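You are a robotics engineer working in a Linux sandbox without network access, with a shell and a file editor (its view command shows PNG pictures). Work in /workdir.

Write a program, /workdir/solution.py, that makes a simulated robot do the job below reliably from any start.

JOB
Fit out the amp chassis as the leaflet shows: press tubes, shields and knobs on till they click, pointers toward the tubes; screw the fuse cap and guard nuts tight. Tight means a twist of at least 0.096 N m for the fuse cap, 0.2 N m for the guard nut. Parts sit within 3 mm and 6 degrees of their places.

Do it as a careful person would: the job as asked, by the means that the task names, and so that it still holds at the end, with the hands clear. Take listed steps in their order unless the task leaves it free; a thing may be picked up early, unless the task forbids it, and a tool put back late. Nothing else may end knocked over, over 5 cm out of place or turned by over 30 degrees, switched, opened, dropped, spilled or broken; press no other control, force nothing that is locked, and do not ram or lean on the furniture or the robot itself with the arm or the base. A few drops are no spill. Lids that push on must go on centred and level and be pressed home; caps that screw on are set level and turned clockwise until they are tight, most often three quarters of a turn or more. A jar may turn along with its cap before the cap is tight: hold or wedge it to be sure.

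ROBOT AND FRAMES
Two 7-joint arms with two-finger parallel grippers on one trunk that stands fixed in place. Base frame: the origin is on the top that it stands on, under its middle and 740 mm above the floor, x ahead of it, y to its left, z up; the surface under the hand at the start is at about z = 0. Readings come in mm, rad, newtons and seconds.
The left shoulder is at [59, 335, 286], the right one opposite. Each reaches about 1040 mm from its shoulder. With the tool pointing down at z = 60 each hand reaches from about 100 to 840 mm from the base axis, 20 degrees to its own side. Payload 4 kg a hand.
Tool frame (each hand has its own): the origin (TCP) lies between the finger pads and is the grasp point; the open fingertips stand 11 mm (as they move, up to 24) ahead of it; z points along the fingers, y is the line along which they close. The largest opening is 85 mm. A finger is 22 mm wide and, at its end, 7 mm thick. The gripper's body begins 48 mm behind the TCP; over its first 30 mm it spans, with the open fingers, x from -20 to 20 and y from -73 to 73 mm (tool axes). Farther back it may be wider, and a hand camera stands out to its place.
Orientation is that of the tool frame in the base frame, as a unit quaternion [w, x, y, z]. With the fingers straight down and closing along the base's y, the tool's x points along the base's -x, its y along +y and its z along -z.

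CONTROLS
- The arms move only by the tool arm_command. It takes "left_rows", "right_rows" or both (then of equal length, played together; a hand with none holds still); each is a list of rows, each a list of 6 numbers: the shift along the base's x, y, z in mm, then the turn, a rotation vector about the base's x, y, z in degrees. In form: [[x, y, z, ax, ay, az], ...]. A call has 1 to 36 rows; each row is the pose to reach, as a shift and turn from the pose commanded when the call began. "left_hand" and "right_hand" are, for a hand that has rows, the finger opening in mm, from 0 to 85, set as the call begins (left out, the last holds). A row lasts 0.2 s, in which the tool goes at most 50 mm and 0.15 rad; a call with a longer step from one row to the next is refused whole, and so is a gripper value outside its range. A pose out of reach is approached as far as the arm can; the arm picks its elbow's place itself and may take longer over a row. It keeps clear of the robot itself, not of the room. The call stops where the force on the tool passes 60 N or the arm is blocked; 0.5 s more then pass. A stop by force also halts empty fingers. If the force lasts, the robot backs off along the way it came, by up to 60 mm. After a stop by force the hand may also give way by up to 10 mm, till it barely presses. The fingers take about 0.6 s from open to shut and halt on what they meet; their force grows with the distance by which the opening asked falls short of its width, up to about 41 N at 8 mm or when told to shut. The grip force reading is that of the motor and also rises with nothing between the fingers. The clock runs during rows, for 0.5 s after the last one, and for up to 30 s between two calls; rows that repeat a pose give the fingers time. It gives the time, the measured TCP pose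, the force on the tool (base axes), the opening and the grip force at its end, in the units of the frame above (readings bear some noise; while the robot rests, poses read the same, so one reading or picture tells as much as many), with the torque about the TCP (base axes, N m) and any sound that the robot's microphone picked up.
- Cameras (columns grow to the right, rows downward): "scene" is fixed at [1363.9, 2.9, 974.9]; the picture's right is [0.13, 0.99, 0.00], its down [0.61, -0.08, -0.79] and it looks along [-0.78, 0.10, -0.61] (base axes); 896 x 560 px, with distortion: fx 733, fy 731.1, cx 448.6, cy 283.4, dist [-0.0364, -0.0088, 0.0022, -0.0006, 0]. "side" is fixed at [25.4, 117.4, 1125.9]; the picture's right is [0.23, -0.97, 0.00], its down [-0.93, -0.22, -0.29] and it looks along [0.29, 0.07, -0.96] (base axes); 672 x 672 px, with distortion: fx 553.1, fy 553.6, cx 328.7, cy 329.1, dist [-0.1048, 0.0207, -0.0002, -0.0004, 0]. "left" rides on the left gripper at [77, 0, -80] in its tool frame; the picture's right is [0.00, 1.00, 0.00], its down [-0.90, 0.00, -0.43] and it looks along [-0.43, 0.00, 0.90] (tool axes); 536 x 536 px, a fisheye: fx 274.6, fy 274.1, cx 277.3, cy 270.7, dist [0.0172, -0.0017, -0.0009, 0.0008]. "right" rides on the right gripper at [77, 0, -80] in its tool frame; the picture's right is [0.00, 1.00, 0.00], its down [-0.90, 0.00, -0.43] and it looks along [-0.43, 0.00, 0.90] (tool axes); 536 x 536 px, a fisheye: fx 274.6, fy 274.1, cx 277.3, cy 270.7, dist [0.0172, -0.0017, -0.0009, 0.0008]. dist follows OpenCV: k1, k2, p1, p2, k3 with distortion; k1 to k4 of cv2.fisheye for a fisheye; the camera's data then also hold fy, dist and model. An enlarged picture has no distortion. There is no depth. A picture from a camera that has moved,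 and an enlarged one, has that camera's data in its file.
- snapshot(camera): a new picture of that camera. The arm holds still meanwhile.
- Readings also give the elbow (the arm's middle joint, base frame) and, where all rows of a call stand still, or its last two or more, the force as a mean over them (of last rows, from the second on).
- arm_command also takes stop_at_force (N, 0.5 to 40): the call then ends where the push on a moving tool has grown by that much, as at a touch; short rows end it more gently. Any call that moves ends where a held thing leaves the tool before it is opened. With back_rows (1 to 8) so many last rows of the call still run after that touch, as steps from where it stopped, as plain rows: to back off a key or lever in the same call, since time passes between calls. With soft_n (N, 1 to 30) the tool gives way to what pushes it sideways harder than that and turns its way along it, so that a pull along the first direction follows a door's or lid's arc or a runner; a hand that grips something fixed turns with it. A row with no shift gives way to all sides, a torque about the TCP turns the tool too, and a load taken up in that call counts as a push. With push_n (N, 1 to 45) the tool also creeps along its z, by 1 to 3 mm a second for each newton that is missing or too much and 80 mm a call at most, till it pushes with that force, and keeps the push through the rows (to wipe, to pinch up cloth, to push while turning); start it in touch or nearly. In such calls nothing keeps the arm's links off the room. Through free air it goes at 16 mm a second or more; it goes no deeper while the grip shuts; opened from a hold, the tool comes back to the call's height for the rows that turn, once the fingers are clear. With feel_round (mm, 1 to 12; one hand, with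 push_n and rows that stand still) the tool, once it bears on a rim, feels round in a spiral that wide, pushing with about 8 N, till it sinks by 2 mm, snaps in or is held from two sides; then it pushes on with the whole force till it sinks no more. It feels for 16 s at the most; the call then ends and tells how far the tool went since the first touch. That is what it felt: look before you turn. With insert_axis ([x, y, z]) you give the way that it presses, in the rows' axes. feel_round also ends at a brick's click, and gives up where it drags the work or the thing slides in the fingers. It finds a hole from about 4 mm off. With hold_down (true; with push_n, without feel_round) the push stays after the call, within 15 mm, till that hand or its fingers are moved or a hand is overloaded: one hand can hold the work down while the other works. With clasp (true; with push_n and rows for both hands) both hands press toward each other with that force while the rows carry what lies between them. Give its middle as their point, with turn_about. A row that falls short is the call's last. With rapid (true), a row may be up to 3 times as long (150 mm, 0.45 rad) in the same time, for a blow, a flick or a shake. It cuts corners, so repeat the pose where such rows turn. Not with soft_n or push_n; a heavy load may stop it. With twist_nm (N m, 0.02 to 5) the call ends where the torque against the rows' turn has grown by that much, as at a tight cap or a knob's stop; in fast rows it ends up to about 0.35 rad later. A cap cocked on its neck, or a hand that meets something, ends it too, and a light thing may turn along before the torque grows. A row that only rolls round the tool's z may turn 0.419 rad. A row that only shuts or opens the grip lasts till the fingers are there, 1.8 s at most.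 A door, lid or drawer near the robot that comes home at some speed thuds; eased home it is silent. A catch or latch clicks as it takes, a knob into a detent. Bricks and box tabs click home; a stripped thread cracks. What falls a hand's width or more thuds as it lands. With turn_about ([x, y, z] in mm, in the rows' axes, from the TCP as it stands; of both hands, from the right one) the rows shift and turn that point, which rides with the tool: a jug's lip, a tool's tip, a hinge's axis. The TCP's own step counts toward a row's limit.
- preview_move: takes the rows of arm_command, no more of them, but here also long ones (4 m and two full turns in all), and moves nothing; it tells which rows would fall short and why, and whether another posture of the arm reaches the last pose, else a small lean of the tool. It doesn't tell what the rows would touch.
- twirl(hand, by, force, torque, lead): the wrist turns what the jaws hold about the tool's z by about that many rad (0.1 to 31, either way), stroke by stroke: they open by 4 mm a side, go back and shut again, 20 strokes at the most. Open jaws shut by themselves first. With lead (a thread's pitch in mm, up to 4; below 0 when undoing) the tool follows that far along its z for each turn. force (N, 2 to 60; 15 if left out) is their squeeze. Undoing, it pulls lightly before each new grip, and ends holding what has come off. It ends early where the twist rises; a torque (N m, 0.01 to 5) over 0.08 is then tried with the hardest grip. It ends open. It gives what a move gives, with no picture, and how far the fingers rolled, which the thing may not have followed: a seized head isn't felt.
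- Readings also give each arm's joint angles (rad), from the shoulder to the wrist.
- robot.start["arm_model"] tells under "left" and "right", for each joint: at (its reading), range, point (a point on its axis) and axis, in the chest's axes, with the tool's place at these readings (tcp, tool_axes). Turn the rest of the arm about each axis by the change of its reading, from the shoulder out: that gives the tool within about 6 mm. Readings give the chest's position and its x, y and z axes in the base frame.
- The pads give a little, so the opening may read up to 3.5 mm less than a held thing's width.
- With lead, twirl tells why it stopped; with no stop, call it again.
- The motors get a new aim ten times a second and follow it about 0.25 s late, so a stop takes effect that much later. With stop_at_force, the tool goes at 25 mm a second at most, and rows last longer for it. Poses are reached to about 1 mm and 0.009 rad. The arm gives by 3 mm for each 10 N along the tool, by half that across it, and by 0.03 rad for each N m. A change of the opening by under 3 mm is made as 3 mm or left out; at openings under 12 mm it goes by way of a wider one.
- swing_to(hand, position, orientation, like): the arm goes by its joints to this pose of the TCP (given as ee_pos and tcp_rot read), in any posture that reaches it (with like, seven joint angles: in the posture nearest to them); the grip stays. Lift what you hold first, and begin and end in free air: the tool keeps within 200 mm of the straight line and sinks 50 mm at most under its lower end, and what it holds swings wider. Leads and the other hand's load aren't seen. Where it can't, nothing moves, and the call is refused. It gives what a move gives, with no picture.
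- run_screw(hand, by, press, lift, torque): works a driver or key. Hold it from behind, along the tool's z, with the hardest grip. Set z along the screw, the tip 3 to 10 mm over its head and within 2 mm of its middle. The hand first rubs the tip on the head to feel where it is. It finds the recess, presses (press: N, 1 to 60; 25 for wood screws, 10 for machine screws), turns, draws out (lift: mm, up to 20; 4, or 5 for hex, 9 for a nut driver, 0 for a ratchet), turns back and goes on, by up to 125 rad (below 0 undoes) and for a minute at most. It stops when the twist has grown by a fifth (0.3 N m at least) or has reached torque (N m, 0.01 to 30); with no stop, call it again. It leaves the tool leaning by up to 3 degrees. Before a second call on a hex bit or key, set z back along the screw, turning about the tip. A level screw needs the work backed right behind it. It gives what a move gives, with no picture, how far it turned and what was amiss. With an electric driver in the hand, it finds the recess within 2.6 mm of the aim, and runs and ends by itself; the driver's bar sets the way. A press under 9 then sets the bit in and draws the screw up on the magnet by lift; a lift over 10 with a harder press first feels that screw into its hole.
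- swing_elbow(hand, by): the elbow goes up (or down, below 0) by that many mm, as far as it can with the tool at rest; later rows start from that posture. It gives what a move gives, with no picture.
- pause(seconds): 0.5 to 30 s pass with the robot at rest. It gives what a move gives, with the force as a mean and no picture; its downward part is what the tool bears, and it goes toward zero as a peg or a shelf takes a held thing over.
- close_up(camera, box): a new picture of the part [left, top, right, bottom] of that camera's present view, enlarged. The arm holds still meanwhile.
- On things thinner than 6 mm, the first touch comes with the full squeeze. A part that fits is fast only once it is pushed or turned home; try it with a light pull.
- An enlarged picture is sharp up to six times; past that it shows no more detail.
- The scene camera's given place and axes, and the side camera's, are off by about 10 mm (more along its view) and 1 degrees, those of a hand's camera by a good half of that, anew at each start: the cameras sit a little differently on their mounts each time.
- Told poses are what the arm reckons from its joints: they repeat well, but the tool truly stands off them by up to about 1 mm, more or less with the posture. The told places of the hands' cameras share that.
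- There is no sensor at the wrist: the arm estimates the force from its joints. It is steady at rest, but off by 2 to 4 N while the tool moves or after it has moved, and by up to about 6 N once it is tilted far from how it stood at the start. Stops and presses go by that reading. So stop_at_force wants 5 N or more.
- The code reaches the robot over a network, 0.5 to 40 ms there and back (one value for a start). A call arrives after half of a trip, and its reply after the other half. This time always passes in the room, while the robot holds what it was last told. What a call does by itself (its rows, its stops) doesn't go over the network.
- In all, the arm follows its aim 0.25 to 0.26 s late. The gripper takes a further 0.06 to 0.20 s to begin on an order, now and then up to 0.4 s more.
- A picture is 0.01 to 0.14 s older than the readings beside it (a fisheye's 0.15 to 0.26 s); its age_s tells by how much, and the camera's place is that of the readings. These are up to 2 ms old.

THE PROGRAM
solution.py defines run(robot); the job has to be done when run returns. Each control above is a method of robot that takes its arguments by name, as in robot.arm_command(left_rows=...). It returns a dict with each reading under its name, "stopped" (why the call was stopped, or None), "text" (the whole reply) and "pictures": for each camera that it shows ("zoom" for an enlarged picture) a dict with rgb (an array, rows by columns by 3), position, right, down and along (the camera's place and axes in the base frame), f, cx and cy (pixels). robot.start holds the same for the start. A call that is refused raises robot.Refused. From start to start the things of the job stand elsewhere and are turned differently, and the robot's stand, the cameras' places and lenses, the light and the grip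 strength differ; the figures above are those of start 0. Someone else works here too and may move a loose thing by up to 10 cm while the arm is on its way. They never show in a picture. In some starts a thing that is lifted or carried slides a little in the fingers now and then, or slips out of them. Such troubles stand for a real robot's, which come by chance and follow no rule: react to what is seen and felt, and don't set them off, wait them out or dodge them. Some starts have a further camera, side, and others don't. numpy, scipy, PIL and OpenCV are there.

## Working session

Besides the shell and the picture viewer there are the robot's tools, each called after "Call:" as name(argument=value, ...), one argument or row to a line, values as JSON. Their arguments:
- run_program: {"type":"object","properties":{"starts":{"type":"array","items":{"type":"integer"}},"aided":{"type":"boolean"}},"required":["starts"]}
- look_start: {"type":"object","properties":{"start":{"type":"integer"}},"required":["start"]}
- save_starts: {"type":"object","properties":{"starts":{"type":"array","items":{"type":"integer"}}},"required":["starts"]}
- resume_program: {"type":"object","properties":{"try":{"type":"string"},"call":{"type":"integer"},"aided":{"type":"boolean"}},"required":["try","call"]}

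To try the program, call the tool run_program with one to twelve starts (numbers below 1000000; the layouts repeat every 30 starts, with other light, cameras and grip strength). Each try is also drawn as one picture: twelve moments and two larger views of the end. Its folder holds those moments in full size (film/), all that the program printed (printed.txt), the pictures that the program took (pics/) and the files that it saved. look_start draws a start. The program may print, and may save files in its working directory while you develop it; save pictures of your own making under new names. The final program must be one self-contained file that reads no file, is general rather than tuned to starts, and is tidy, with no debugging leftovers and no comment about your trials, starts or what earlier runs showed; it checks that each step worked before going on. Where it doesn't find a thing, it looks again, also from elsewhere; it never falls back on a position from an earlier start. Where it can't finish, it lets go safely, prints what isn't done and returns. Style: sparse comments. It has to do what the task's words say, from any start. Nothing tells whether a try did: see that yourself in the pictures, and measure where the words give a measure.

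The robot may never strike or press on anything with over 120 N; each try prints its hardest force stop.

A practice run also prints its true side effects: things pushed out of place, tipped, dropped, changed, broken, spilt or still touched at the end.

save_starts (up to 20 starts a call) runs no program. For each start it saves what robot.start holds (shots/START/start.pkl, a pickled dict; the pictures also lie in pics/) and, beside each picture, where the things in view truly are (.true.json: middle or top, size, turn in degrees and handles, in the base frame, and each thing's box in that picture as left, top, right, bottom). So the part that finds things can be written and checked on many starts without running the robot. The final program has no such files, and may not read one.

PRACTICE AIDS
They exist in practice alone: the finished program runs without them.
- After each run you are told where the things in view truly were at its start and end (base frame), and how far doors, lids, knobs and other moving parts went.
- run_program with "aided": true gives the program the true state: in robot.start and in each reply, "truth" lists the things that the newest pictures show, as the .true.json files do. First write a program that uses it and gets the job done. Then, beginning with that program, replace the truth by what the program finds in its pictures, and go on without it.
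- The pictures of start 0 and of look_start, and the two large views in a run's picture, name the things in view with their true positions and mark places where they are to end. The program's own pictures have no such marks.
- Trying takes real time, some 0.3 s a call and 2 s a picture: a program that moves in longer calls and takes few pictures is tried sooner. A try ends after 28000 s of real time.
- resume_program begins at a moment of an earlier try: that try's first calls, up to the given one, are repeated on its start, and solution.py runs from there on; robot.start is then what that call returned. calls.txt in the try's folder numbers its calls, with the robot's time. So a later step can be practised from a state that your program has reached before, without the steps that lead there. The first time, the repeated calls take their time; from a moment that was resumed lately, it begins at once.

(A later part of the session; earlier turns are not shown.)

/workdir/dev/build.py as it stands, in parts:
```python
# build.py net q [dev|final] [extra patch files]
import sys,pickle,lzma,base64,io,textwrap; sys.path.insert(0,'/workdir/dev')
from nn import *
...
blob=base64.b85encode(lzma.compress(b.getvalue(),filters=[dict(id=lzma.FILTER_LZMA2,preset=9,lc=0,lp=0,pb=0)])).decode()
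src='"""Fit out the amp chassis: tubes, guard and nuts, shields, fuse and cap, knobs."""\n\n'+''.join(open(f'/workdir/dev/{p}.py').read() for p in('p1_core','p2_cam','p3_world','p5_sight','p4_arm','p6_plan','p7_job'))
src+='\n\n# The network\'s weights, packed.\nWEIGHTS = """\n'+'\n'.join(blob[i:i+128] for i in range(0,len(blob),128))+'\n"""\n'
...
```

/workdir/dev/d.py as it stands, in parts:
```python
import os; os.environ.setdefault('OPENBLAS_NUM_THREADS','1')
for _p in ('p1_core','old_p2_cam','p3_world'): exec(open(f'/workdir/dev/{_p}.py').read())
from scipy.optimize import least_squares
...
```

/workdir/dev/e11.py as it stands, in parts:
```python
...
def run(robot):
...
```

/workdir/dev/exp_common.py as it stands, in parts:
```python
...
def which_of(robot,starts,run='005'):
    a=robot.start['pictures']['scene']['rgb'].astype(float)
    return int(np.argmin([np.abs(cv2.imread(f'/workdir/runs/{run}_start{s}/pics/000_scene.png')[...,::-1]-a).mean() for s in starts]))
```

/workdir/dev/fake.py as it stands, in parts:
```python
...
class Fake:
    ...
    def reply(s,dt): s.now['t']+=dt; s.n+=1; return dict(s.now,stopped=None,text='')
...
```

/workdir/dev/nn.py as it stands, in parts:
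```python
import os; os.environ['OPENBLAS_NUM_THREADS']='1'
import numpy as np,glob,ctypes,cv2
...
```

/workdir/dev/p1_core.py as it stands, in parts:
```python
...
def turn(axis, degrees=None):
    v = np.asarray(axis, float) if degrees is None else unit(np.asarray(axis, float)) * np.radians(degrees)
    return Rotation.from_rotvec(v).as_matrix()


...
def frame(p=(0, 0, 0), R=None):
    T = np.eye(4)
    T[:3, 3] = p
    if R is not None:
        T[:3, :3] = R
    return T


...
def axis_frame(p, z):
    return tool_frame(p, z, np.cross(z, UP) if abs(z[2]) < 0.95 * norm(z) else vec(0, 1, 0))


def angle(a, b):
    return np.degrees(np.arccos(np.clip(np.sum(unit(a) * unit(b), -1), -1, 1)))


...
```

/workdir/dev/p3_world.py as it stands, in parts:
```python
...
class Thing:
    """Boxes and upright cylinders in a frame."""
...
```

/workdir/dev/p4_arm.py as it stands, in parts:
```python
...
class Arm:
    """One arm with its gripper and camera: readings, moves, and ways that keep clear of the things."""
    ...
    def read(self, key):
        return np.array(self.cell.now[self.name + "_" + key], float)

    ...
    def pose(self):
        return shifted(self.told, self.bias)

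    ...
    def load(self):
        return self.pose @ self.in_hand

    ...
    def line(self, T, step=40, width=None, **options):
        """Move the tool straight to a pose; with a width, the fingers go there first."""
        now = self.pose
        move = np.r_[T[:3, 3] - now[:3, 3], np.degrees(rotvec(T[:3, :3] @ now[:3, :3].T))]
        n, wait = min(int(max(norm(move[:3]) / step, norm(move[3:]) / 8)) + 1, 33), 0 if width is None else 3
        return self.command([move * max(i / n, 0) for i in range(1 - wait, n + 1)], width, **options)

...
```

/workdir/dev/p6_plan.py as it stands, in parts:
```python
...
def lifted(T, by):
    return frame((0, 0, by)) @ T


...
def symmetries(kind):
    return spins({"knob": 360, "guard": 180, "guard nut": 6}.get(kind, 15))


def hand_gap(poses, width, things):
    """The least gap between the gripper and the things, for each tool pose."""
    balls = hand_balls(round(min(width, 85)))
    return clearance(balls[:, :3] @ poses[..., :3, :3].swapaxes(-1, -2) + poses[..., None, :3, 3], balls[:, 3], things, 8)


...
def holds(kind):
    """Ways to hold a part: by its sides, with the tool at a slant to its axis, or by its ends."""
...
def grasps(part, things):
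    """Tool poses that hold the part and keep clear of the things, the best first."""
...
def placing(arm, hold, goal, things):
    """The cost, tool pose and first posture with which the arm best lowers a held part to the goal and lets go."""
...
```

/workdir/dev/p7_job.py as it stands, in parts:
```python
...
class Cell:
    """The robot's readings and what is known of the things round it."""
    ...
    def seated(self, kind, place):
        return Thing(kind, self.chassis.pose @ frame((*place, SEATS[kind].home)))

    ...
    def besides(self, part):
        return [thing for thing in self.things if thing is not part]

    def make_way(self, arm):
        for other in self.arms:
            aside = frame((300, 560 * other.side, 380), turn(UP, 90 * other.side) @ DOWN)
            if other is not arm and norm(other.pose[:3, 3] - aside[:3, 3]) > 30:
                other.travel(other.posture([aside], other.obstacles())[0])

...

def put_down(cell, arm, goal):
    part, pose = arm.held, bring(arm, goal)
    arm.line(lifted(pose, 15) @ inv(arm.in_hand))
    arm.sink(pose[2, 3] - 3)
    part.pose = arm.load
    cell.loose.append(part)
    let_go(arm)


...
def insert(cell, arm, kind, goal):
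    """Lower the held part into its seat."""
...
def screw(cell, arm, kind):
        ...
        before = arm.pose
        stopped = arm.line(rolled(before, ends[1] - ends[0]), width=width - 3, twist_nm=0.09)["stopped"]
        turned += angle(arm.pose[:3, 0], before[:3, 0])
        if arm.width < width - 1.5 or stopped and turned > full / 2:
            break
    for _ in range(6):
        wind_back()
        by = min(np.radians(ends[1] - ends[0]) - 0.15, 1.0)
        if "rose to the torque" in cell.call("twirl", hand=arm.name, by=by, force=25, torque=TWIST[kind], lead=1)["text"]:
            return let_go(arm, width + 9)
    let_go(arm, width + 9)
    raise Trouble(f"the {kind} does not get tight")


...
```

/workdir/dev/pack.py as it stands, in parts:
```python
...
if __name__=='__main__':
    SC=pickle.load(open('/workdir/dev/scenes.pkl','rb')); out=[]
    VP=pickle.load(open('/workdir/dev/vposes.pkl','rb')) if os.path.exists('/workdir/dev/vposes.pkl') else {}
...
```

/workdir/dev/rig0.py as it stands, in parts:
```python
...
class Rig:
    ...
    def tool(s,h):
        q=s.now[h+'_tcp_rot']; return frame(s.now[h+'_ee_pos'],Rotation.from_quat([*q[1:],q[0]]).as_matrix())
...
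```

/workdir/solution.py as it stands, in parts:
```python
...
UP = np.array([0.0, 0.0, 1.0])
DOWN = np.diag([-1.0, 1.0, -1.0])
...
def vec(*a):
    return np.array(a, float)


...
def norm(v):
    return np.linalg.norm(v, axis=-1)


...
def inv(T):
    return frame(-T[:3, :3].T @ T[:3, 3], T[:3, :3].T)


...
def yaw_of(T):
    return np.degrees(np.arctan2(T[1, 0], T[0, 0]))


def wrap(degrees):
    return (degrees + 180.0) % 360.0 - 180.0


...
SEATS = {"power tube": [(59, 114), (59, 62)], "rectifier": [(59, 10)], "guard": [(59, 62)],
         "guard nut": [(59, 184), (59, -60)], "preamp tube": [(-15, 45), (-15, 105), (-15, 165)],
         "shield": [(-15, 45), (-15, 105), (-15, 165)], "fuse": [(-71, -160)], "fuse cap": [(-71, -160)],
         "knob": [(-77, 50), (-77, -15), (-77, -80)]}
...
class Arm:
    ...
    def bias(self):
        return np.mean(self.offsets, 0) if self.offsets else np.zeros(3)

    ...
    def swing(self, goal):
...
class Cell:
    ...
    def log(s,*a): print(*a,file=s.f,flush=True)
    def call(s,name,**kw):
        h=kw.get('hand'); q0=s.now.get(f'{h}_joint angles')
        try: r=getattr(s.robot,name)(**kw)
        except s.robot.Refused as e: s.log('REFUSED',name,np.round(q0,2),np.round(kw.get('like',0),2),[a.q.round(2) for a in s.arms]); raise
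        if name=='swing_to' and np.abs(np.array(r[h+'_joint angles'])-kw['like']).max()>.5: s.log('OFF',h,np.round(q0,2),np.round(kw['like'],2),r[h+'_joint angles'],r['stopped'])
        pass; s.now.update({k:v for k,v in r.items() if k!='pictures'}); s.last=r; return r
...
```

```bash
cd /workdir && cat > dev/dry.py <<'E'
# plan-level dry run on the labelled layouts: dry.py layouts...
import os,sys,glob,pickle,time,traceback; os.environ['OPENBLAS_NUM_THREADS']='1'; sys.path.insert(0,'/workdir/dev')
for _p in ('p1_core','p2_cam','p3_world','p5_sight','p4_arm','p6_plan','p7_job','fake'): exec(compile(open(f'/workdir/dev/{_p}.py').read(),_p,'exec'))
np.set_printoptions(precision=0,suppress=True,linewidth=170)
SC=pickle.load(open('/workdir/dev/scenes.pkl','rb')); RUNS=sorted(SC,key=lambda d:int(d.split('start')[1])%30); V=os.environ.get('V')
class FakeView:
    def __init__(s,rgb,f,c,tool,mount,*a): s.tool=tool; s.eye=(tool@mount)[:3,3]
    def suited(s,k): return s
View=FakeView
def fit(t,*a,**k): t.sureness=1; return t
def survey(c):
    for t in L:
        if t['kind'] not in PARTS: c.fixed[t['kind']]=Thing(t['kind'],t['pose'])
        elif t['span'][0]==0:
            T=t['pose'] if t['pose'] is not None else axis_frame(t['c'],turn((0,1,0),t['tilt'])@UP)@frame((0,0,-Thing(t['kind'],np.eye(4)).high[2]/2))
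            c.loose.append(fit(Thing(t['kind'],T)))
    del c.fixed['unseen']
Cell.survey=survey; Cell.take_in=lambda *a:None
_grip=Arm.grip
def grip(s,w):
    _grip(s,w)
    if sys._getframe(1).f_code.co_name=='pick' and w<sys._getframe(1).f_locals['hold'].width: s.cell.now[s.name+'_width']=s.cell.robot.now[s.name+'_width']=w+10
Arm.grip=grip
def press(s,most): s.cell.clicked=True
Arm.press=press
def sink(s,h): s.line(lifted(s.pose,h+2.8-s.load[2,3])); return 2.5
Arm.sink=sink
Fake.twirl=lambda s,**k:dict(s.reply(7),text='rose to the torque')
def wrapped(name,f):
    g=globals()[name]
    def w(*a,**k): t0=time.process_time(); f(*a,**k); return g(*a,**k)
    globals()[name]=w
ev=[]
wrapped('push',lambda c,p,*a:ev.append(f'PUSH {p.kind}'))
wrapped('put_down',lambda c,arm,g:ev.append(f'PUT {arm.held.kind} t{angle(arm.held.axis,UP):.0f}'+(f' {arm.held.middle} > {g.poses[0][:3,3]}' if V else '')))
if V: wrapped('pick',lambda c,p:ev.append(f'\n {p.part.kind} {p.arm.name} s{p.grasp.hold.slant} w{p.grasp.hold.width} c{p.cost:.1f}'))
_print=print
def print(*a):
    if not str(a[0]).startswith('All'): ev.append('!! '+str(a[0])[:70])
for n in map(int,sys.argv[1:]):
    L=SC[RUNS[n]]; r=Fake(n); t0=time.process_time(); ev.clear()
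    try: run(r)
    except Exception: ev.append(traceback.format_exc()[-700:])
    _print(n,f"robot {r.now['t']:.0f} cpu {time.process_time()-t0:.0f}",'; '.join(k+(f' x{m}' if (m:=len(list(g)))>1 else '') for k,g in itertools.groupby(ev)),flush=True)
E
V=1 timeout 550 python3 dev/dry.py 1 2
```

```text
1 robot 407 cpu 248 
 power tube left s0 w29.5 c0.3; 
 power tube left s60 w29.5 c1.8; 
 rectifier left s0 w37.6 c0.5; 
 guard right s0 w46 c1.3; PUSH guard nut x5; 
 guard nut right s15 w25 c4.2; PUT guard nut t53 [ 515. -409.   12.] > [ 470. -400.    8.]; !! there is no way to take the guard nut x3; !! Not done: guard nut, guard nut, preamp tube, preamp tube, preamp tube,
```

```bash
cd /workdir && cat > /tmp/d.py <<'E'
import sys; sys.argv=['x']
exec(open('/workdir/dev/dry.py').read()); print=_print; np.set_printoptions(precision=1)
n=1; L=SC[RUNS[n]]; c=Cell(Fake(n)); c.survey(); c.make_way(None)
c.done=[(k,p) for k in list(SEATS)[:3] for p in SEATS[k].places]; c.loose=[p for p in c.loose if p.kind not in list(SEATS)[:3]]
kind='guard nut'; seat=SEATS[kind]; H=holds(kind); print(len(H),[(h.slant,h.pose[:3,3],round(h.cost,1)) for h in H if h.slant==0])
for part in [p for p in c.loose if p.kind==kind]:
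    things=c.besides(part); t0=time.process_time(); G=grasps(part,things); print(part.middle,len(G),sum(g.hold.slant==0 for g in G),time.process_time()-t0)
for place in STUDS:
    home=c.seated(kind,place); goal=Goal(home.pose@symmetries(kind),seat.over-seat.home,0,True)
    for h in [h for h in H if h.slant==0][::2]:
        T=goal.poses@inv(h.pose)
        print(place,h.pose[2,3],[(t.kind,hand_gap(T,33,[t]).max().round(1)) for t in things if hand_gap(T,33,[t]).max()<8]); print(hand_gap(T,33,things)); print([placing(a,h,goal,things)[0] for a in c.arms])
E
python3 /tmp/d.py
```

```text
84 [(0, array([ 0. ,  0. , 28.6]), np.float64(0.5)), (0, array([ 0. ,  0. , 25.1]), np.float64(0.0)), (0, array([ 0. ,  0. , 19.1]), np.float64(0.0))]
[ 496. -363.   15.] 387 173 0.431066796
[ 515. -409.   12.] 56 2 0.11257864799999995
(58, 184) 28.596497265594152 [('chassis', np.float64(7.6)), ('guard', np.float64(-2.5))]
[-16.3 -16.2 -16.  -15.5 -14.5 -13.2 -11.3  -9.1  -6.1  -2.6  -2.5  -8.5 -12.3 -12.4 -12.4 -12.4 -12.4 -12.4 -12.3  -8.5  -2.5  -2.6  -6.1  -9.1 -11.3 -13.2 -14.5 -15.5
 -16.  -16.2 -16.3 -16.2 -16.  -15.5 -14.5 -13.2 -11.3  -9.1  -6.1  -6.4  -6.4  -6.4  -6.4  -6.4  -6.4  -6.4  -6.4  -6.4  -6.4  -6.4  -6.4  -6.4  -6.1  -9.1 -11.3 -13.2
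 -14.5 -15.5 -16.  -16.2]
[inf, inf]
(58, 184) 19.096497265594152 [('chassis', np.float64(-1.9)), ('guard', np.float64(-3.0))]
[-19.  -18.8 -18.2 -17.2 -15.9 -14.2 -12.1  -9.7  -6.6  -3.   -5.  -12.5 -20.3 -21.9 -21.9 -21.9 -21.9 -21.9 -20.3 -12.5  -5.   -3.   -6.6  -9.7 -12.1 -14.2 -15.9 -17.2
 -18.2 -18.8 -19.  -18.8 -18.2 -17.2 -15.9 -14.2 -12.1  -9.7 -11.2 -13.9 -15.9 -15.9 -15.9 -15.9 -15.9 -15.9 -15.9 -15.9 -15.9 -15.9 -15.9 -13.9 -11.2  -9.7 -12.1 -14.2
 -15.9 -17.2 -18.2 -18.8]
[inf, inf]
(58, -60) 28.596497265594152 [('chassis', np.float64(4.6)), ('guard', np.float64(-2.5))]
[-16.3 -16.2 -16.  -15.5 -14.5 -13.2 -11.3  -9.1  -6.1  -6.4  -6.4  -6.4  -6.4  -6.4  -6.4  -6.4  -6.4  -6.4  -6.4  -6.4  -6.4  -6.4  -6.1  -9.1 -11.3 -13.2 -14.5 -15.5
 -16.  -16.2 -16.3 -16.2 -16.  -15.5 -14.5 -13.2 -11.3  -9.1  -6.1  -2.6  -2.5  -8.5 -12.3 -12.4 -12.4 -12.4 -12.4 -12.4 -12.3  -8.5  -2.5  -2.6  -6.1  -9.1 -11.3 -13.2
 -14.5 -15.5 -16.  -16.2]
[inf, inf]
(58, -60) 19.096497265594152 [('chassis', np.float64(-1.9)), ('guard', np.float64(-3.0))]
[-19.  -18.8 -18.2 -17.2 -15.9 -14.2 -12.1  -9.7 -11.2 -13.9 -15.9 -15.9 -15.9 -15.9 -15.9 -15.9 -15.9 -15.9 -15.9 -15.9 -15.9 -13.9 -11.2  -9.7 -12.1 -14.2 -15.9 -17.2
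 -18.2 -18.8 -19.  -18.8 -18.2 -17.2 -15.9 -14.2 -12.1  -9.7  -6.6  -3.   -5.  -12.5 -20.3 -21.9 -21.9 -21.9 -21.9 -21.9 -20.3 -12.5  -5.   -3.   -6.6  -9.7 -12.1 -14.2
 -15.9 -17.2 -18.2 -18.8]
[inf, inf]
```

```bash
cd /workdir && cat dev/e10.py; grep -v -E '^(left_|right_|t:|chest)' runs/010_start0/log.txt | cut -c1-230 | sed -n '14,200p' | awk 'NR<6 || NR>60' | head -70
```

```text
def run(robot):
    b=Exp(robot); h='right'; ch=vec(324.5,70)
    which=which_of(robot,(0,30,60))
    def carry(name,src,zg,w,dst,zs,yaw,yaw2,hi=230):
        b.log('=====',name)
        b.to(h,(*src,hi),yaw,w=w); b.to(h,(*src,zg),yaw,hold=1); b.go(h,w=0,hold=4); b.st(h,'grip'); b.to(h,(*src,hi),yaw)
        b.to(h,(*dst,hi),yaw2); b.to(h,(*dst,zs),yaw2,hold=1); b.st(h,'above')
        b.rel(h,(0,0,-40),step=2,stop_at_force=6); b.st(h,'touch')
    def leave(name,w,dst):
        b.go(h,w=w,hold=3); b.rel(h,(0,0,70)); b.tr(name,dst); b.side((*dst,65),h,60)
    if which<2:
        b.swing(h,frame((330,-250,260),turn(UP,-90)@DOWN))
    if which==0:
        carry('guard',(334,-336),130,70,ch+(59,62),130+45+26,-1,-91+1,280); leave('tube guard',70,ch+(59,62))
        b.rel(h,(0,0,40))
        carry('nut',(494,-211),30,40,ch+(59,184),30+66+6,-90,-90,260)
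        b.go(h,w=35,hold=3); b.rel(h,(0,0,6)); b.st(h,'up')
        for i in range(5):
            b.call('twirl',hand=h,by=0.8,force=20,torque=0.25,lead=1); b.st(h,'twirl'); b.log(b.now['text'][:600]); b.tr('guard nut',ch+(59,184))
            T=b.tool(h); b.to(h,T[:3,3]+b.bias[h],-90+20,astep=.3)
        leave('guard nut',35,ch+(59,184))
    if which==1:
        carry('fuse',(395,-205),54,25,ch+(-71,-160),54+66+6,-90,-90); b.profile(h,3,1,10); leave('fuse',25,ch+(-71,-160))
        carry('cap',(381,-233),38,40,ch+(-71,-160),38+72+6,-90,-45)
        for i in range(4):
            b.call('twirl',hand=h,by=8,force=20,torque=0.12,lead=1); b.st(h,'twirl'); b.tr('fuse cap',ch+(-71,-160))
            if b.now['stopped']: break
        leave('fuse cap',35,ch+(-71,-160))
        carry('nut',(494,-211),36,40,ch+(59,184),36+66+6,-90,-90,260)
        for i in range(6):
            b.call('twirl',hand=h,by=20,force=20,torque=0.25,lead=1); b.st(h,'twirl'); b.tr('guard nut',ch+(59,184))
            if b.now['stopped']: break
        leave('guard nut',35,ch+(59,184))
    if which==2:
        h='left'
        b.swing(h,frame((255,415,260),turn(UP,90)@DOWN))
        carry('shield',(255,415),70,50,ch+(-15,165),70+66+8,90,90); b.profile(h,14,1.5,45); leave('tube shield',50,ch+(-15,165))
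    b.save()
twirl [383.7 253.9  93.5] -116 F [0.3, 0.0, -0.3] Mz -0.12 w 37.6 65 ['fingers rolled: 0.803', 'strokes: 1']
truth guard nut [([383.0, 254.0, 69.0], 6.0, 0)]
twirl [383.8 253.9  93.1] -116 F [0.3, 1.0, -0.1] Mz -0.03 w 37.6 72 ['fingers rolled: 0.803', 'strokes: 1']
truth guard nut [([383.0, 254.0, 69.0], -39.0, 0)]
twirl [383.9 254.   93.6] -116 F [-0.1, 0.9, 0.1] Mz 0.01 w 37.6 79 ['fingers rolled: 0.803', 'strokes: 1']
```

```bash
cd /workdir && cut -c1-260 runs/010_start30/log.txt | tail -32; cat train.log
```

```text
 step [254.  -89.3 100. ] -90 F [-2.7, -4.2, 9.0] Mz 0.15 w 6.0 20 
truth fuse [([253.0, -90.0, 70.0], -90.0, 0)]
===== cap
grip [ 380.8 -232.2   38.4] -90 F [-1.1, 0.2, 0.1] Mz -0.06 w 24.4 29 
above [253.8 -90.3 115.4] -45 F [-0.2, 0.9, 1.2] Mz 0.02 w 24.4 34 
touch [253.7 -89.8 103.2] -45 F [-0.9, 0.1, 3.4] Mz 0.07 w 24.4 36 ["stopped in row 8 (right hand): the force on the tool changed by as much as was asked; the commanded pose now lies on the row's line, as far along as t"]
twirl [253.6 -90.3 101.3] 36 F [0.4, -0.9, 2.4] Mz 0.07 w 37.3 61 ['fingers rolled: 7.994', 'strokes: 3']
truth fuse cap [([253.0, -90.0, 82.0], -139.0, 0)]
twirl [253.6 -89.9 100.8] 118 F [-0.9, -1.0, 2.0] Mz 0.19 w 36.1 104 ['fingers rolled: 7.994', 'strokes: 4']
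truth fuse cap [([253.0, -90.0, 80.0], 123.0, 0)]
twirl [253.9 -90.1  99.9] -161 F [-2.1, 0.1, 0.9] Mz -0.02 w 37.3 130 ['fingers rolled: 2.601', 'strokes: 4', 'stopped: the twist at the wrist rose to the torque asked for']
truth fuse cap [([253.0, -90.0, 80.0], -36.0, 0)]
twirl [253.9 -90.1  99.9] -165 F [0.0, 0.3, 1.8] Mz -0.01 w 36.1 142 ['fingers rolled: 0.035', 'strokes: 2', 'stopped: the twist at the wrist rose to the torque asked for']
truth fuse cap [([253.0, -90.0, 80.0], -39.0, 0)]
truth fuse cap [([253.0, -90.0, 80.0], -39.0, 0)]
===== nut
grip [ 493.8 -210.9   36.1] -90 F [-0.9, -1.7, 2.7] Mz 0.04 w 24.8 150 
above [383.6 254.1 107.8] -90 F [-0.5, -1.8, 0.8] Mz 0.06 w 24.8 156 
touch [383.9 254.   91.3] -90 F [-1.2, -2.5, 2.3] Mz 0.02 w 24.8 159 ["stopped in row 10 (right hand): the force on the tool changed by as much as was asked; the commanded pose now lies on the row's line, as far along as "]
twirl [384.  254.   87.4] 69 F [0.6, -1.2, 2.5] Mz 0.06 w 36.3 221 ['fingers rolled: 16.057', 'strokes: 6']
truth guard nut [([383.0, 254.0, 67.0], -87.0, 0)]
twirl [383.8 254.3  83.8] 69 F [-0.7, -0.4, 1.4] Mz 0.01 w 37.5 293 ['fingers rolled: 15.708', 'strokes: 6']
truth guard nut [([383.0, 254.0, 64.0], 94.0, 0)]
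twirl [383.7 253.7  82.6] 151 F [-2.6, -0.2, 1.4] Mz -0.04 w 37.5 332 ['fingers rolled: 5.62', 'strokes: 4', 'stopped: the twist at the wrist rose to the torque asked for']
truth guard nut [([383.0, 254.0, 63.0], 119.0, 0)]
twirl [383.7 253.7  82.6] 148 F [-1.2, -0.1, 0.7] Mz 0.0 w 37.5 343 ['fingers rolled: 0.035', 'strokes: 2', 'stopped: the twist at the wrist rose to the torque asked for']
truth guard nut [([383.0, 254.0, 63.0], 116.0, 0)]
twirl [383.3 254.   82.6] 143 F [-0.3, 1.5, 0.2] Mz -0.04 w 37.3 355 ['fingers rolled: 0.035', 'strokes: 2', 'stopped: the twist at the wrist rose to the torque asked for']
truth guard nut [([383.0, 254.0, 63.0], 115.0, 0)]
twirl [383.  254.5  82.4] 138 F [-1.2, -0.2, 0.4] Mz -0.05 w 36.3 366 ['fingers rolled: 0.035', 'strokes: 2', 'stopped: the twist at the wrist rose to the torque asked for']
truth guard nut [([383.0, 254.0, 63.0], 117.0, 0)]
truth guard nut [([383.0, 254.0, 63.0], 117.0, 0)]
499 112 590.5 46.6 100.6 33.6 41.5 29.7 66.6 19.7 20.3 17.3 55.3 8.6 14.7 12.5 23.0 28.7 21.7 2.2 4.4 43.5
999 246 483.3 36.0 85.8 24.9 34.2 25.0 51.5 11.7 15.1 13.8 34.2 12.7 20.0 9.9 18.2 29.5 20.3 2.3 4.5 33.7
1499 410 452.0 27.2 81.3 23.2 32.5 18.1 49.8 15.1 12.1 17.8 29.8 10.7 18.4 12.4 15.0 27.7 18.1 3.1 6.9 32.9
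1999 574 446.2 30.8 82.0 24.2 26.3 19.9 46.2 13.8 11.0 13.5 31.8 12.7 22.4 11.1 17.6 26.2 17.5 3.0 3.2 32.9
2499 723 442.6 28.9 77.8 27.1 34.2 23.2 44.5 13.6 10.1 12.0 24.5 11.5 23.9 11.2 11.8 27.8 18.4 4.6 5.9 31.6
```

View /workdir/runs/010_start0/film.png

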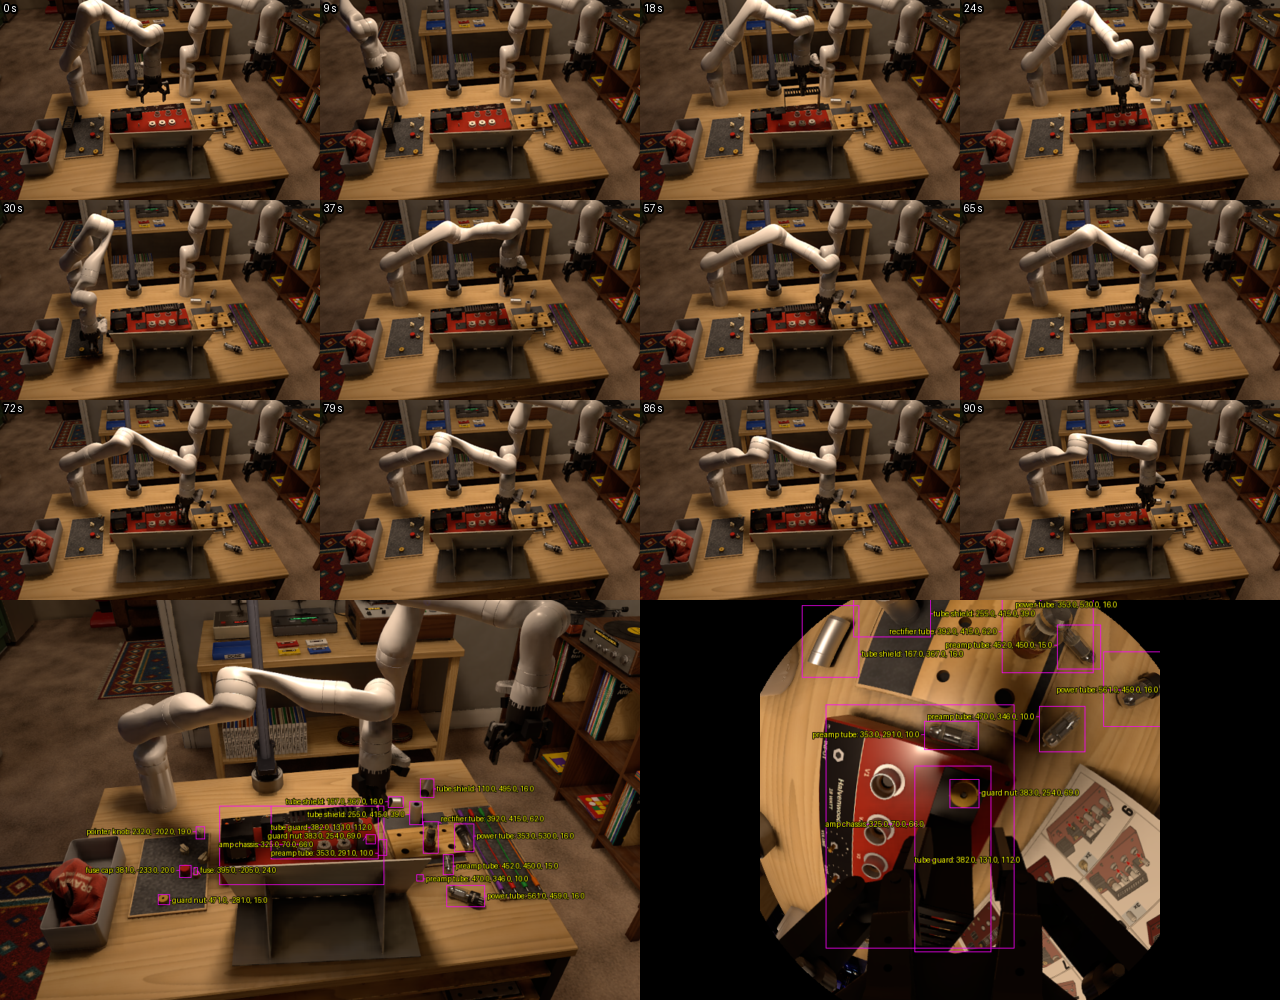

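```bash
cd /workdir && cat dev/rig0.py dev/exp_common.py; head -30 runs/010_start0/solution.py | head -5; grep -n "^class \|^def " runs/010_start0/solution.py
```

```text
import pickle,time
class Rig:
    def __init__(s,robot):
        s.r=robot; s.now=dict(robot.start); st=robot.start
        import pickle
        base=st if 'arm_model' in st and 'left' in st.get('pictures',{}) else pickle.load(open('/workdir/shots/0/start.pkl','rb'))
        s.kin={h:Kinematics(base['arm_model'][h],np.array(base['chest position'])) for h in HANDS}
        s.lens={h:{k:v for k,v in base['pictures'][h].items() if k!='rgb'} for h in HANDS}
        s.mount={h:frame((77,0,-80),np.column_stack([[0,1,0],unit(vec(-.9026,0,-.4305)),unit(vec(-.4305,0,.9026))])) for h in HANDS}
        s.f=open('log.txt','w')
    def log(s,*a): print(*a,file=s.f,flush=True)
    def call(s,name,**kw):
        r=getattr(s.r,name)(**kw); s.now.update({k:v for k,v in r.items() if k!='pictures'}); return r
    def tool(s,h):
        q=s.now[h+'_tcp_rot']; return frame(s.now[h+'_ee_pos'],Rotation.from_quat([*q[1:],q[0]]).as_matrix())
    def q(s,h): return np.array(s.now[h+'_joint angles'])
    def swing(s,h,T):
        k=s.kin[h]; Q,sw=k.postures(T)
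        c=sw*1.0+0.3*np.abs(Q-s.q(h)).sum(1)+3*np.maximum(0,0.3-k.slack(Q))+5*(Q[:,1]<-0.5)
        q,ok=k.track(Q[c.argmin()],T); x=Rotation.from_matrix(T[:3,:3]).as_quat(); t=time.time(); q0=s.q(h); t0=s.now['t']
        r=s.call('swing_to',hand=h,position=T[:3,3].tolist(),orientation=[x[3],*x[:3]],like=q.tolist())
        s.log('swing',r['stopped'],np.round(s.tool(h)[:3,3]-T[:3,3],1),np.round(s.q(h)-q,2),'dq',np.abs(q-q0).max().round(2),'dt',round(r['t']-t0,1),'real',round(time.time()-t,1))
        return r
    def go(s,h,T=None,w=None,step=45,astep=0.14,hold=0,**kw):
        A=s.tool(h) if T is not None else np.eye(4); T=A if T is None else T
        d=T[:3,3]-A[:3,3]; rv=rotvec(T[:3,:3]@A[:3,:3].T)
        n=max(1,int(np.ceil(max(norm(d)/step,norm(rv)/astep))))
        rows=[(np.r_[d,np.degrees(rv)]*i/n).tolist() for i in range(1,n+1)]; rows+=[rows[-1]]*hold
        a={h+'_rows':rows}
        if w is not None: a[h+'_hand']=w
        return s.call('arm_command',**a,**kw)
    def rel(s,h,d,**kw):
        return s.go(h,shifted(s.tool(h),vec(*d)),**kw)
    def zoom(s,h,P,half):
        u,v=View(s.lens[h],s.tool(h),s.mount[h]).project(np.array(P,float))
        u=np.clip(u,half,536-half); v=np.clip(v,half,536-half)
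        z=s.call('close_up',camera=h,box=[int(u-half),int(v-half),int(u+half),int(v+half)])['pictures']['zoom']
        return dict(z,tool=s.tool(h),hand=h,q=s.q(h),w=s.now[h+'_width'])
    def look_pose(s,h,P,d,yaw=0,tilt=0):
        R=turn(UP,yaw)@turn((0,1,0),tilt)@DOWN; M=s.mount[h]
        return frame(np.array(P,float)-R@M[:3,2]*d-R@M[:3,3],R)
class Exp(Rig):
    bias={'left':vec(.25,-.95,.27),'right':vec(.7,.2,-.5)}
    pics=[]
    def st(b,h,tag):
        n=b.now; T=b.tool(h); b.log(tag,np.round(T[:3,3]+b.bias[h],1),round(wrap(yaw_of(T)-180)),'F',n[h+'_force'],'Mz',n[h+'_ft_torque'][2],'w',n[h+'_width'],round(n['t']),[l[:150] for l in n['text'].split('\n') if not l.startswith(('left','right','chest','t:'))] or '')
    def to(b,h,p,yaw,**kw): return b.go(h,frame(vec(*p)-b.bias[h],turn(UP,yaw)@DOWN),**kw)
    def tr(b,name,near):
        r=b.call('snapshot',camera='side'); T=[t for t in r['truth'] if t['name']==name]
        b.log('truth',name,[(t['centre'],t['yaw'],t['tilt']) for t in T if norm(vec(*t['centre'][:2])-near)<40])
    def profile(b,h,n,step,fmax=45):
        for i in range(n):
            b.call('arm_command',**{h+'_rows':[[0,0,-step,0,0,0]]*2}); b.st(h,' step')
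            if b.now[h+'_force'][2]>fmax or b.now['stopped'] or 'heard' in b.now['text']: break
    def side(b,P,h='left',half=50): b.pics.append(b.zoom(h,P,half))
    def save(b): pickle.dump(b.pics,open('pics.pkl','wb'))
def which_of(robot,starts,run='005'):
    a=robot.start['pictures']['scene']['rgb'].astype(float)
    return int(np.argmin([np.abs(cv2.imread(f'/workdir/runs/{run}_start{s}/pics/000_scene.png')[...,::-1]-a).mean() for s in starts]))
import itertools
import cv2
import numpy as np
from scipy.optimize import least_squares
from scipy.spatial.transform import Rotation
13:class Trouble(Exception):
19:def vec(*a):
23:def unit(v):
27:def norm(v):
31:def turn(axis, degrees=None):
36:def rotvec(R):
40:def frame(p=(0, 0, 0), R=None):
48:def flat_frame(x, y, yaw, z=0.0):
52:def inv(T):
56:def apply(T, P):
60:def shifted(T, d):
64:def tool_frame(p, z, y):
70:def axis_frame(p, z):
74:def angle(a, b):
78:def yaw_of(T):
82:def wrap(degrees):
86:def blend(A, B, s):
90:def spin(axis, a):
103:class Kinematics:
176:class View:
220:def pixels(image, uv):
228:class Rig:
268:class Exp(Rig):
283:def which_of(robot,starts,run='005'):
286:def run(robot):
```

```bash
cd /workdir && sed -n '1,285p' runs/010_start0/solution.py > /tmp/head.py && cat > dev/e12.py <<'E'
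def run(robot):
    b=Exp(robot); h='right'; ch=vec(324.5,70)
    which=which_of(robot,(0,30,60))
    def carry(name,src,zg,w,dst,zs,yaw,yaw2,hi=230):
        b.log('=====',name)
        b.to(h,(*src,hi),yaw,w=w); b.to(h,(*src,zg),yaw,hold=1); b.go(h,w=0,hold=4); b.st(h,'grip'); b.to(h,(*src,hi),yaw)
        b.to(h,(*dst,hi),yaw2); b.to(h,(*dst,zs),yaw2,hold=1); b.st(h,'above')
        b.rel(h,(0,0,-40),step=2,stop_at_force=6); b.st(h,'touch')
    def yaw(name,dst): return [t['yaw'] for t in b.now['truth'] if t['name']==name and norm(vec(*t['centre'][:2])-dst)<40]
    def curve(name,dst,n,step,w=0):
        b.go(h,w=w,hold=4); o=[]
        for i in range(n):
            b.call('arm_command',right_rows=[[0,0,0,0,0,-step]]); o.append(f"{wrap(yaw_of(b.tool(h))-180):.0f}:{yaw(name,dst)[0]:.0f}:{b.now['right_ft_torque'][2]:.2f}"+''.join(l for l in b.now['text'].split('\n') if 'heard' in l))
        b.log('curve',*o)
    b.swing(h,frame((330,-250,260),turn(UP,-90)@DOWN))
    if which==0:
        carry('guard',(334,-336),130,70,ch+(59,62),130+45+26,-1,-91+1,280); b.go(h,w=70,hold=3); b.rel(h,(0,0,110)); dst=ch+(58.5,184)
        b.to(h,(*dst,280),-90,w=35)
        for y in (-90,-105,-120,-130,-140):
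            b.to(h,(*dst,280),y); b.to(h,(*dst,190),y); b.rel(h,(0,0,-70),step=4,stop_at_force=6)
            if not b.now['stopped']: b.rel(h,(0,0,-50),step=2,stop_at_force=6)
            b.st(h,'probe'); b.rel(h,(0,0,100))
        return
    name,src,zg,dst,zs,tq=('fuse cap',(381,-233),38,ch+(-71,-160),116,.07) if which==1 else ('guard nut',(494,-211),33,ch+(59,184),105,.07)
    if which==1:
        carry('fuse',(395,-205),54,25,ch+(-71,-160),54+66+6,-90,-90); b.go(h,w=25,hold=3); b.rel(h,(0,0,70))
    carry(name,src,zg,40,dst,zs,-90,-45 if which==1 else -90,260)
    for i in range(6):
        r=b.call('twirl',hand=h,by=15,force=12,torque=tq,lead=1); b.st(h,'twirl'); b.log(yaw(name,dst))
        if 'rose' in r['text']: break
    p=b.tool(h)[:3,3]+b.bias[h]; p[2]=(103 if which==1 else 85)
    b.to(h,p,-70); curve(name,dst,14,1.5); b.go(h,w=35,hold=3)
    for t in (.12,.2,.3,.5,.8):
        b.to(h,p,-70); b.go(h,w=0,hold=4); b.call('arm_command',right_rows=[[0,0,0,0,0,-1.5*i] for i in range(1,25)],twist_nm=t); b.st(h,f'twist{t}'); b.log(yaw(name,dst)); b.go(h,w=35,hold=3)
    for t in (.2,.35,.6,1.2):
        b.to(h,p,-70); b.call('twirl',hand=h,by=1,force=30,torque=t,lead=1); b.st(h,f'twirl{t}'); b.log(yaw(name,dst))
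    b.rel(h,(0,0,70))
E
cat /tmp/head.py dev/e12.py > solution.py
```

```text
(no output)
```

Call:
run_program(
  starts=[0,30,60],
  aided=true,
)

```text
start 0: the program ran to its end; ended at 87 s after 35 calls; force stops 0; side effects: none; picture: runs/014_start0/film.png
truly, at the start (base frame, mm): amp chassis middle [325.0, 70.0, 66.0], turned -90.0 degrees; tube guard middle [334.0, -336.0, 66.0], turned 179.0 degrees; fuse middle [395.0, -205.0, 24.0], turned -90.0 degrees; rectifier tube middle [392.0, 415.0, 62.0], turned -90.0 degrees; power tube middle [353.0, 530.0, 16.0], turned 84.0 degrees; power tube middle [561.0, 459.0, 16.0], turned -36.0 degrees; guard nut middle [494.0, -211.0, 15.0], turned 113.0 degrees; guard nut middle [471.0, -281.0, 15.0], turned -170.0 degrees; preamp tube middle [470.0, 346.0, 10.0], turned -24.0 degrees; preamp tube middle [452.0, 450.0, 15.0], turned -72.0 degrees; preamp tube middle [353.0, 291.0, 10.0], turned -88.0 degrees; tube shield middle [110.0, 495.0, 16.0], turned 150.0 degrees; tube shield middle [255.0, 415.0, 39.0], turned -90.0 degrees; tube shield middle [167.0, 367.0, 16.0], turned 79.0 degrees; fuse cap middle [381.0, -233.0, 20.0], turned -90.0 degrees; pointer knob middle [232.0, -202.0, 19.0], turned -73.0 degrees
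truly, at the end (base frame, mm): amp chassis middle [325.0, 70.0, 66.0], turned -90.0 degrees; tube guard middle [382.0, 131.0, 112.0], turned 90.0 degrees; fuse middle [395.0, -205.0, 24.0], turned -90.0 degrees; rectifier tube middle [392.0, 415.0, 62.0], turned -90.0 degrees; power tube middle [353.0, 530.0, 16.0], turned 84.0 degrees; power tube middle [561.0, 459.0, 16.0], turned -36.0 degrees; guard nut middle [494.0, -211.0, 15.0], turned 113.0 degrees; guard nut middle [471.0, -281.0, 15.0], turned -170.0 degrees; preamp tube middle [470.0, 346.0, 10.0], turned -24.0 degrees; preamp tube middle [452.0, 450.0, 15.0], turned -72.0 degrees; preamp tube middle [353.0, 291.0, 10.0], turned -88.0 degrees; tube shield middle [110.0, 495.0, 16.0], turned 150.0 degrees; tube shield middle [255.0, 415.0, 39.0], turned -90.0 degrees; tube shield middle [167.0, 367.0, 16.0], turned 79.0 degrees; fuse cap middle [381.0, -233.0, 20.0], turned -90.0 degrees; pointer knob middle [232.0, -202.0, 19.0], turned -73.0 degrees

start 30: the program ran to its end; ended at 231 s after 65 calls; force stops 0; side effects: none; picture: runs/014_start30/film.png
truly, at the start (base frame, mm): amp chassis middle [325.0, 70.0, 66.0], turned -90.0 degrees; tube guard middle [334.0, -336.0, 66.0], turned 179.0 degrees; fuse middle [395.0, -205.0, 24.0], turned -90.0 degrees; rectifier tube middle [392.0, 415.0, 62.0], turned -90.0 degrees; power tube middle [353.0, 530.0, 16.0], turned 84.0 degrees; power tube middle [561.0, 459.0, 16.0], turned -36.0 degrees; guard nut middle [494.0, -211.0, 15.0], turned 113.0 degrees; guard nut middle [471.0, -281.0, 15.0], turned -170.0 degrees; preamp tube middle [470.0, 346.0, 10.0], turned -24.0 degrees; preamp tube middle [452.0, 450.0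, 15.0], turned -72.0 degrees; preamp tube middle [353.0, 291.0, 10.0], turned -88.0 degrees; tube shield middle [110.0, 495.0, 16.0], turned 150.0 degrees; tube shield middle [255.0, 415.0, 39.0], turned -90.0 degrees; tube shield middle [167.0, 367.0, 16.0], turned 79.0 degrees; fuse cap middle [381.0, -233.0, 20.0], turned -90.0 degrees; pointer knob middle [232.0, -202.0, 19.0], turned -73.0 degrees
truly, at the end (base frame, mm): amp chassis middle [325.0, 70.0, 66.0], turned -90.0 degrees; tube guard middle [334.0, -336.0, 66.0], turned 179.0 degrees; rectifier tube middle [392.0, 415.0, 62.0], turned -90.0 degrees; power tube middle [353.0, 530.0, 16.0], turned 84.0 degrees; power tube middle [561.0, 459.0, 16.0], turned -36.0 degrees; guard nut middle [494.0, -211.0, 15.0], turned 113.0 degrees; guard nut middle [471.0, -281.0, 15.0], turned -169.0 degrees; preamp tube middle [470.0, 346.0, 10.0], turned -24.0 degrees; preamp tube middle [452.0, 450.0, 15.0], turned -72.0 degrees; preamp tube middle [353.0, 291.0, 10.0], turned -88.0 degrees; tube shield middle [110.0, 495.0, 16.0], turned 150.0 degrees; tube shield middle [255.0, 415.0, 39.0], turned -90.0 degrees; tube shield middle [167.0, 367.0, 16.0], turned 79.0 degrees; fuse cap middle [253.0, -90.0, 80.0], turned 130.0 degrees; pointer knob middle [232.0, -203.0, 19.0], turned -73.0 degrees; pointer knob middle [299.0, -241.0, 19.0], turned -60.0 degrees

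start 60: the program ran to its end; ended at 307 s after 57 calls; force stops 0; side effects: none; picture: runs/014_start60/film.png
truly, at the start (base frame, mm): amp chassis middle [325.0, 70.0, 66.0], turned -90.0 degrees; tube guard middle [334.0, -336.0, 66.0], turned 179.0 degrees; rectifier tube middle [392.0, 415.0, 62.0], turned -90.0 degrees; power tube middle [353.0, 530.0, 16.0], turned 84.0 degrees; power tube middle [561.0, 459.0, 16.0], turned -36.0 degrees; guard nut middle [494.0, -211.0, 15.0], turned 113.0 degrees; guard nut middle [471.0, -281.0, 15.0], turned -170.0 degrees; preamp tube middle [470.0, 346.0, 10.0], turned -24.0 degrees; preamp tube middle [452.0, 450.0, 15.0], turned -72.0 degrees; preamp tube middle [353.0, 291.0, 10.0], turned -88.0 degrees; tube shield middle [110.0, 495.0, 16.0], turned 150.0 degrees; tube shield middle [255.0, 415.0, 39.0], turned -90.0 degrees; tube shield middle [167.0, 367.0, 16.0], turned 79.0 degrees; fuse cap middle [381.0, -233.0, 20.0], turned -90.0 degrees; pointer knob middle [232.0, -202.0, 19.0], turned -73.0 degrees; pointer knob middle [299.0, -241.0, 19.0], turned -60.0 degrees
truly, at the end (base frame, mm): amp chassis middle [325.0, 70.0, 66.0], turned -90.0 degrees; tube guard middle [334.0, -336.0, 66.0], turned 179.0 degrees; rectifier tube middle [392.0, 415.0, 62.0], turned -90.0 degrees; power tube middle [353.0, 530.0, 16.0], turned 84.0 degrees; power tube middle [561.0, 459.0, 16.0], turned -36.0 degrees; guard nut middle [383.0, 254.0, 63.0], turned 113.0 degrees; guard nut middle [471.0, -281.0, 15.0], turned -170.0 degrees; preamp tube middle [470.0, 346.0, 10.0], turned -24.0 degrees; preamp tube middle [452.0, 450.0, 15.0], turned -72.0 degrees; preamp tube middle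 [353.0, 291.0, 10.0], turned -88.0 degrees; tube shield middle [110.0, 495.0, 16.0], turned 150.0 degrees; tube shield middle [255.0, 415.0, 39.0], turned -90.0 degrees; tube shield middle [167.0, 367.0, 16.0], turned 79.0 degrees; fuse cap middle [381.0, -233.0, 20.0], turned -90.0 degrees; pointer knob middle [232.0, -202.0, 19.0], turned -73.0 degrees; pointer knob middle [299.0, -241.0, 19.0], turned -60.0 degrees
```

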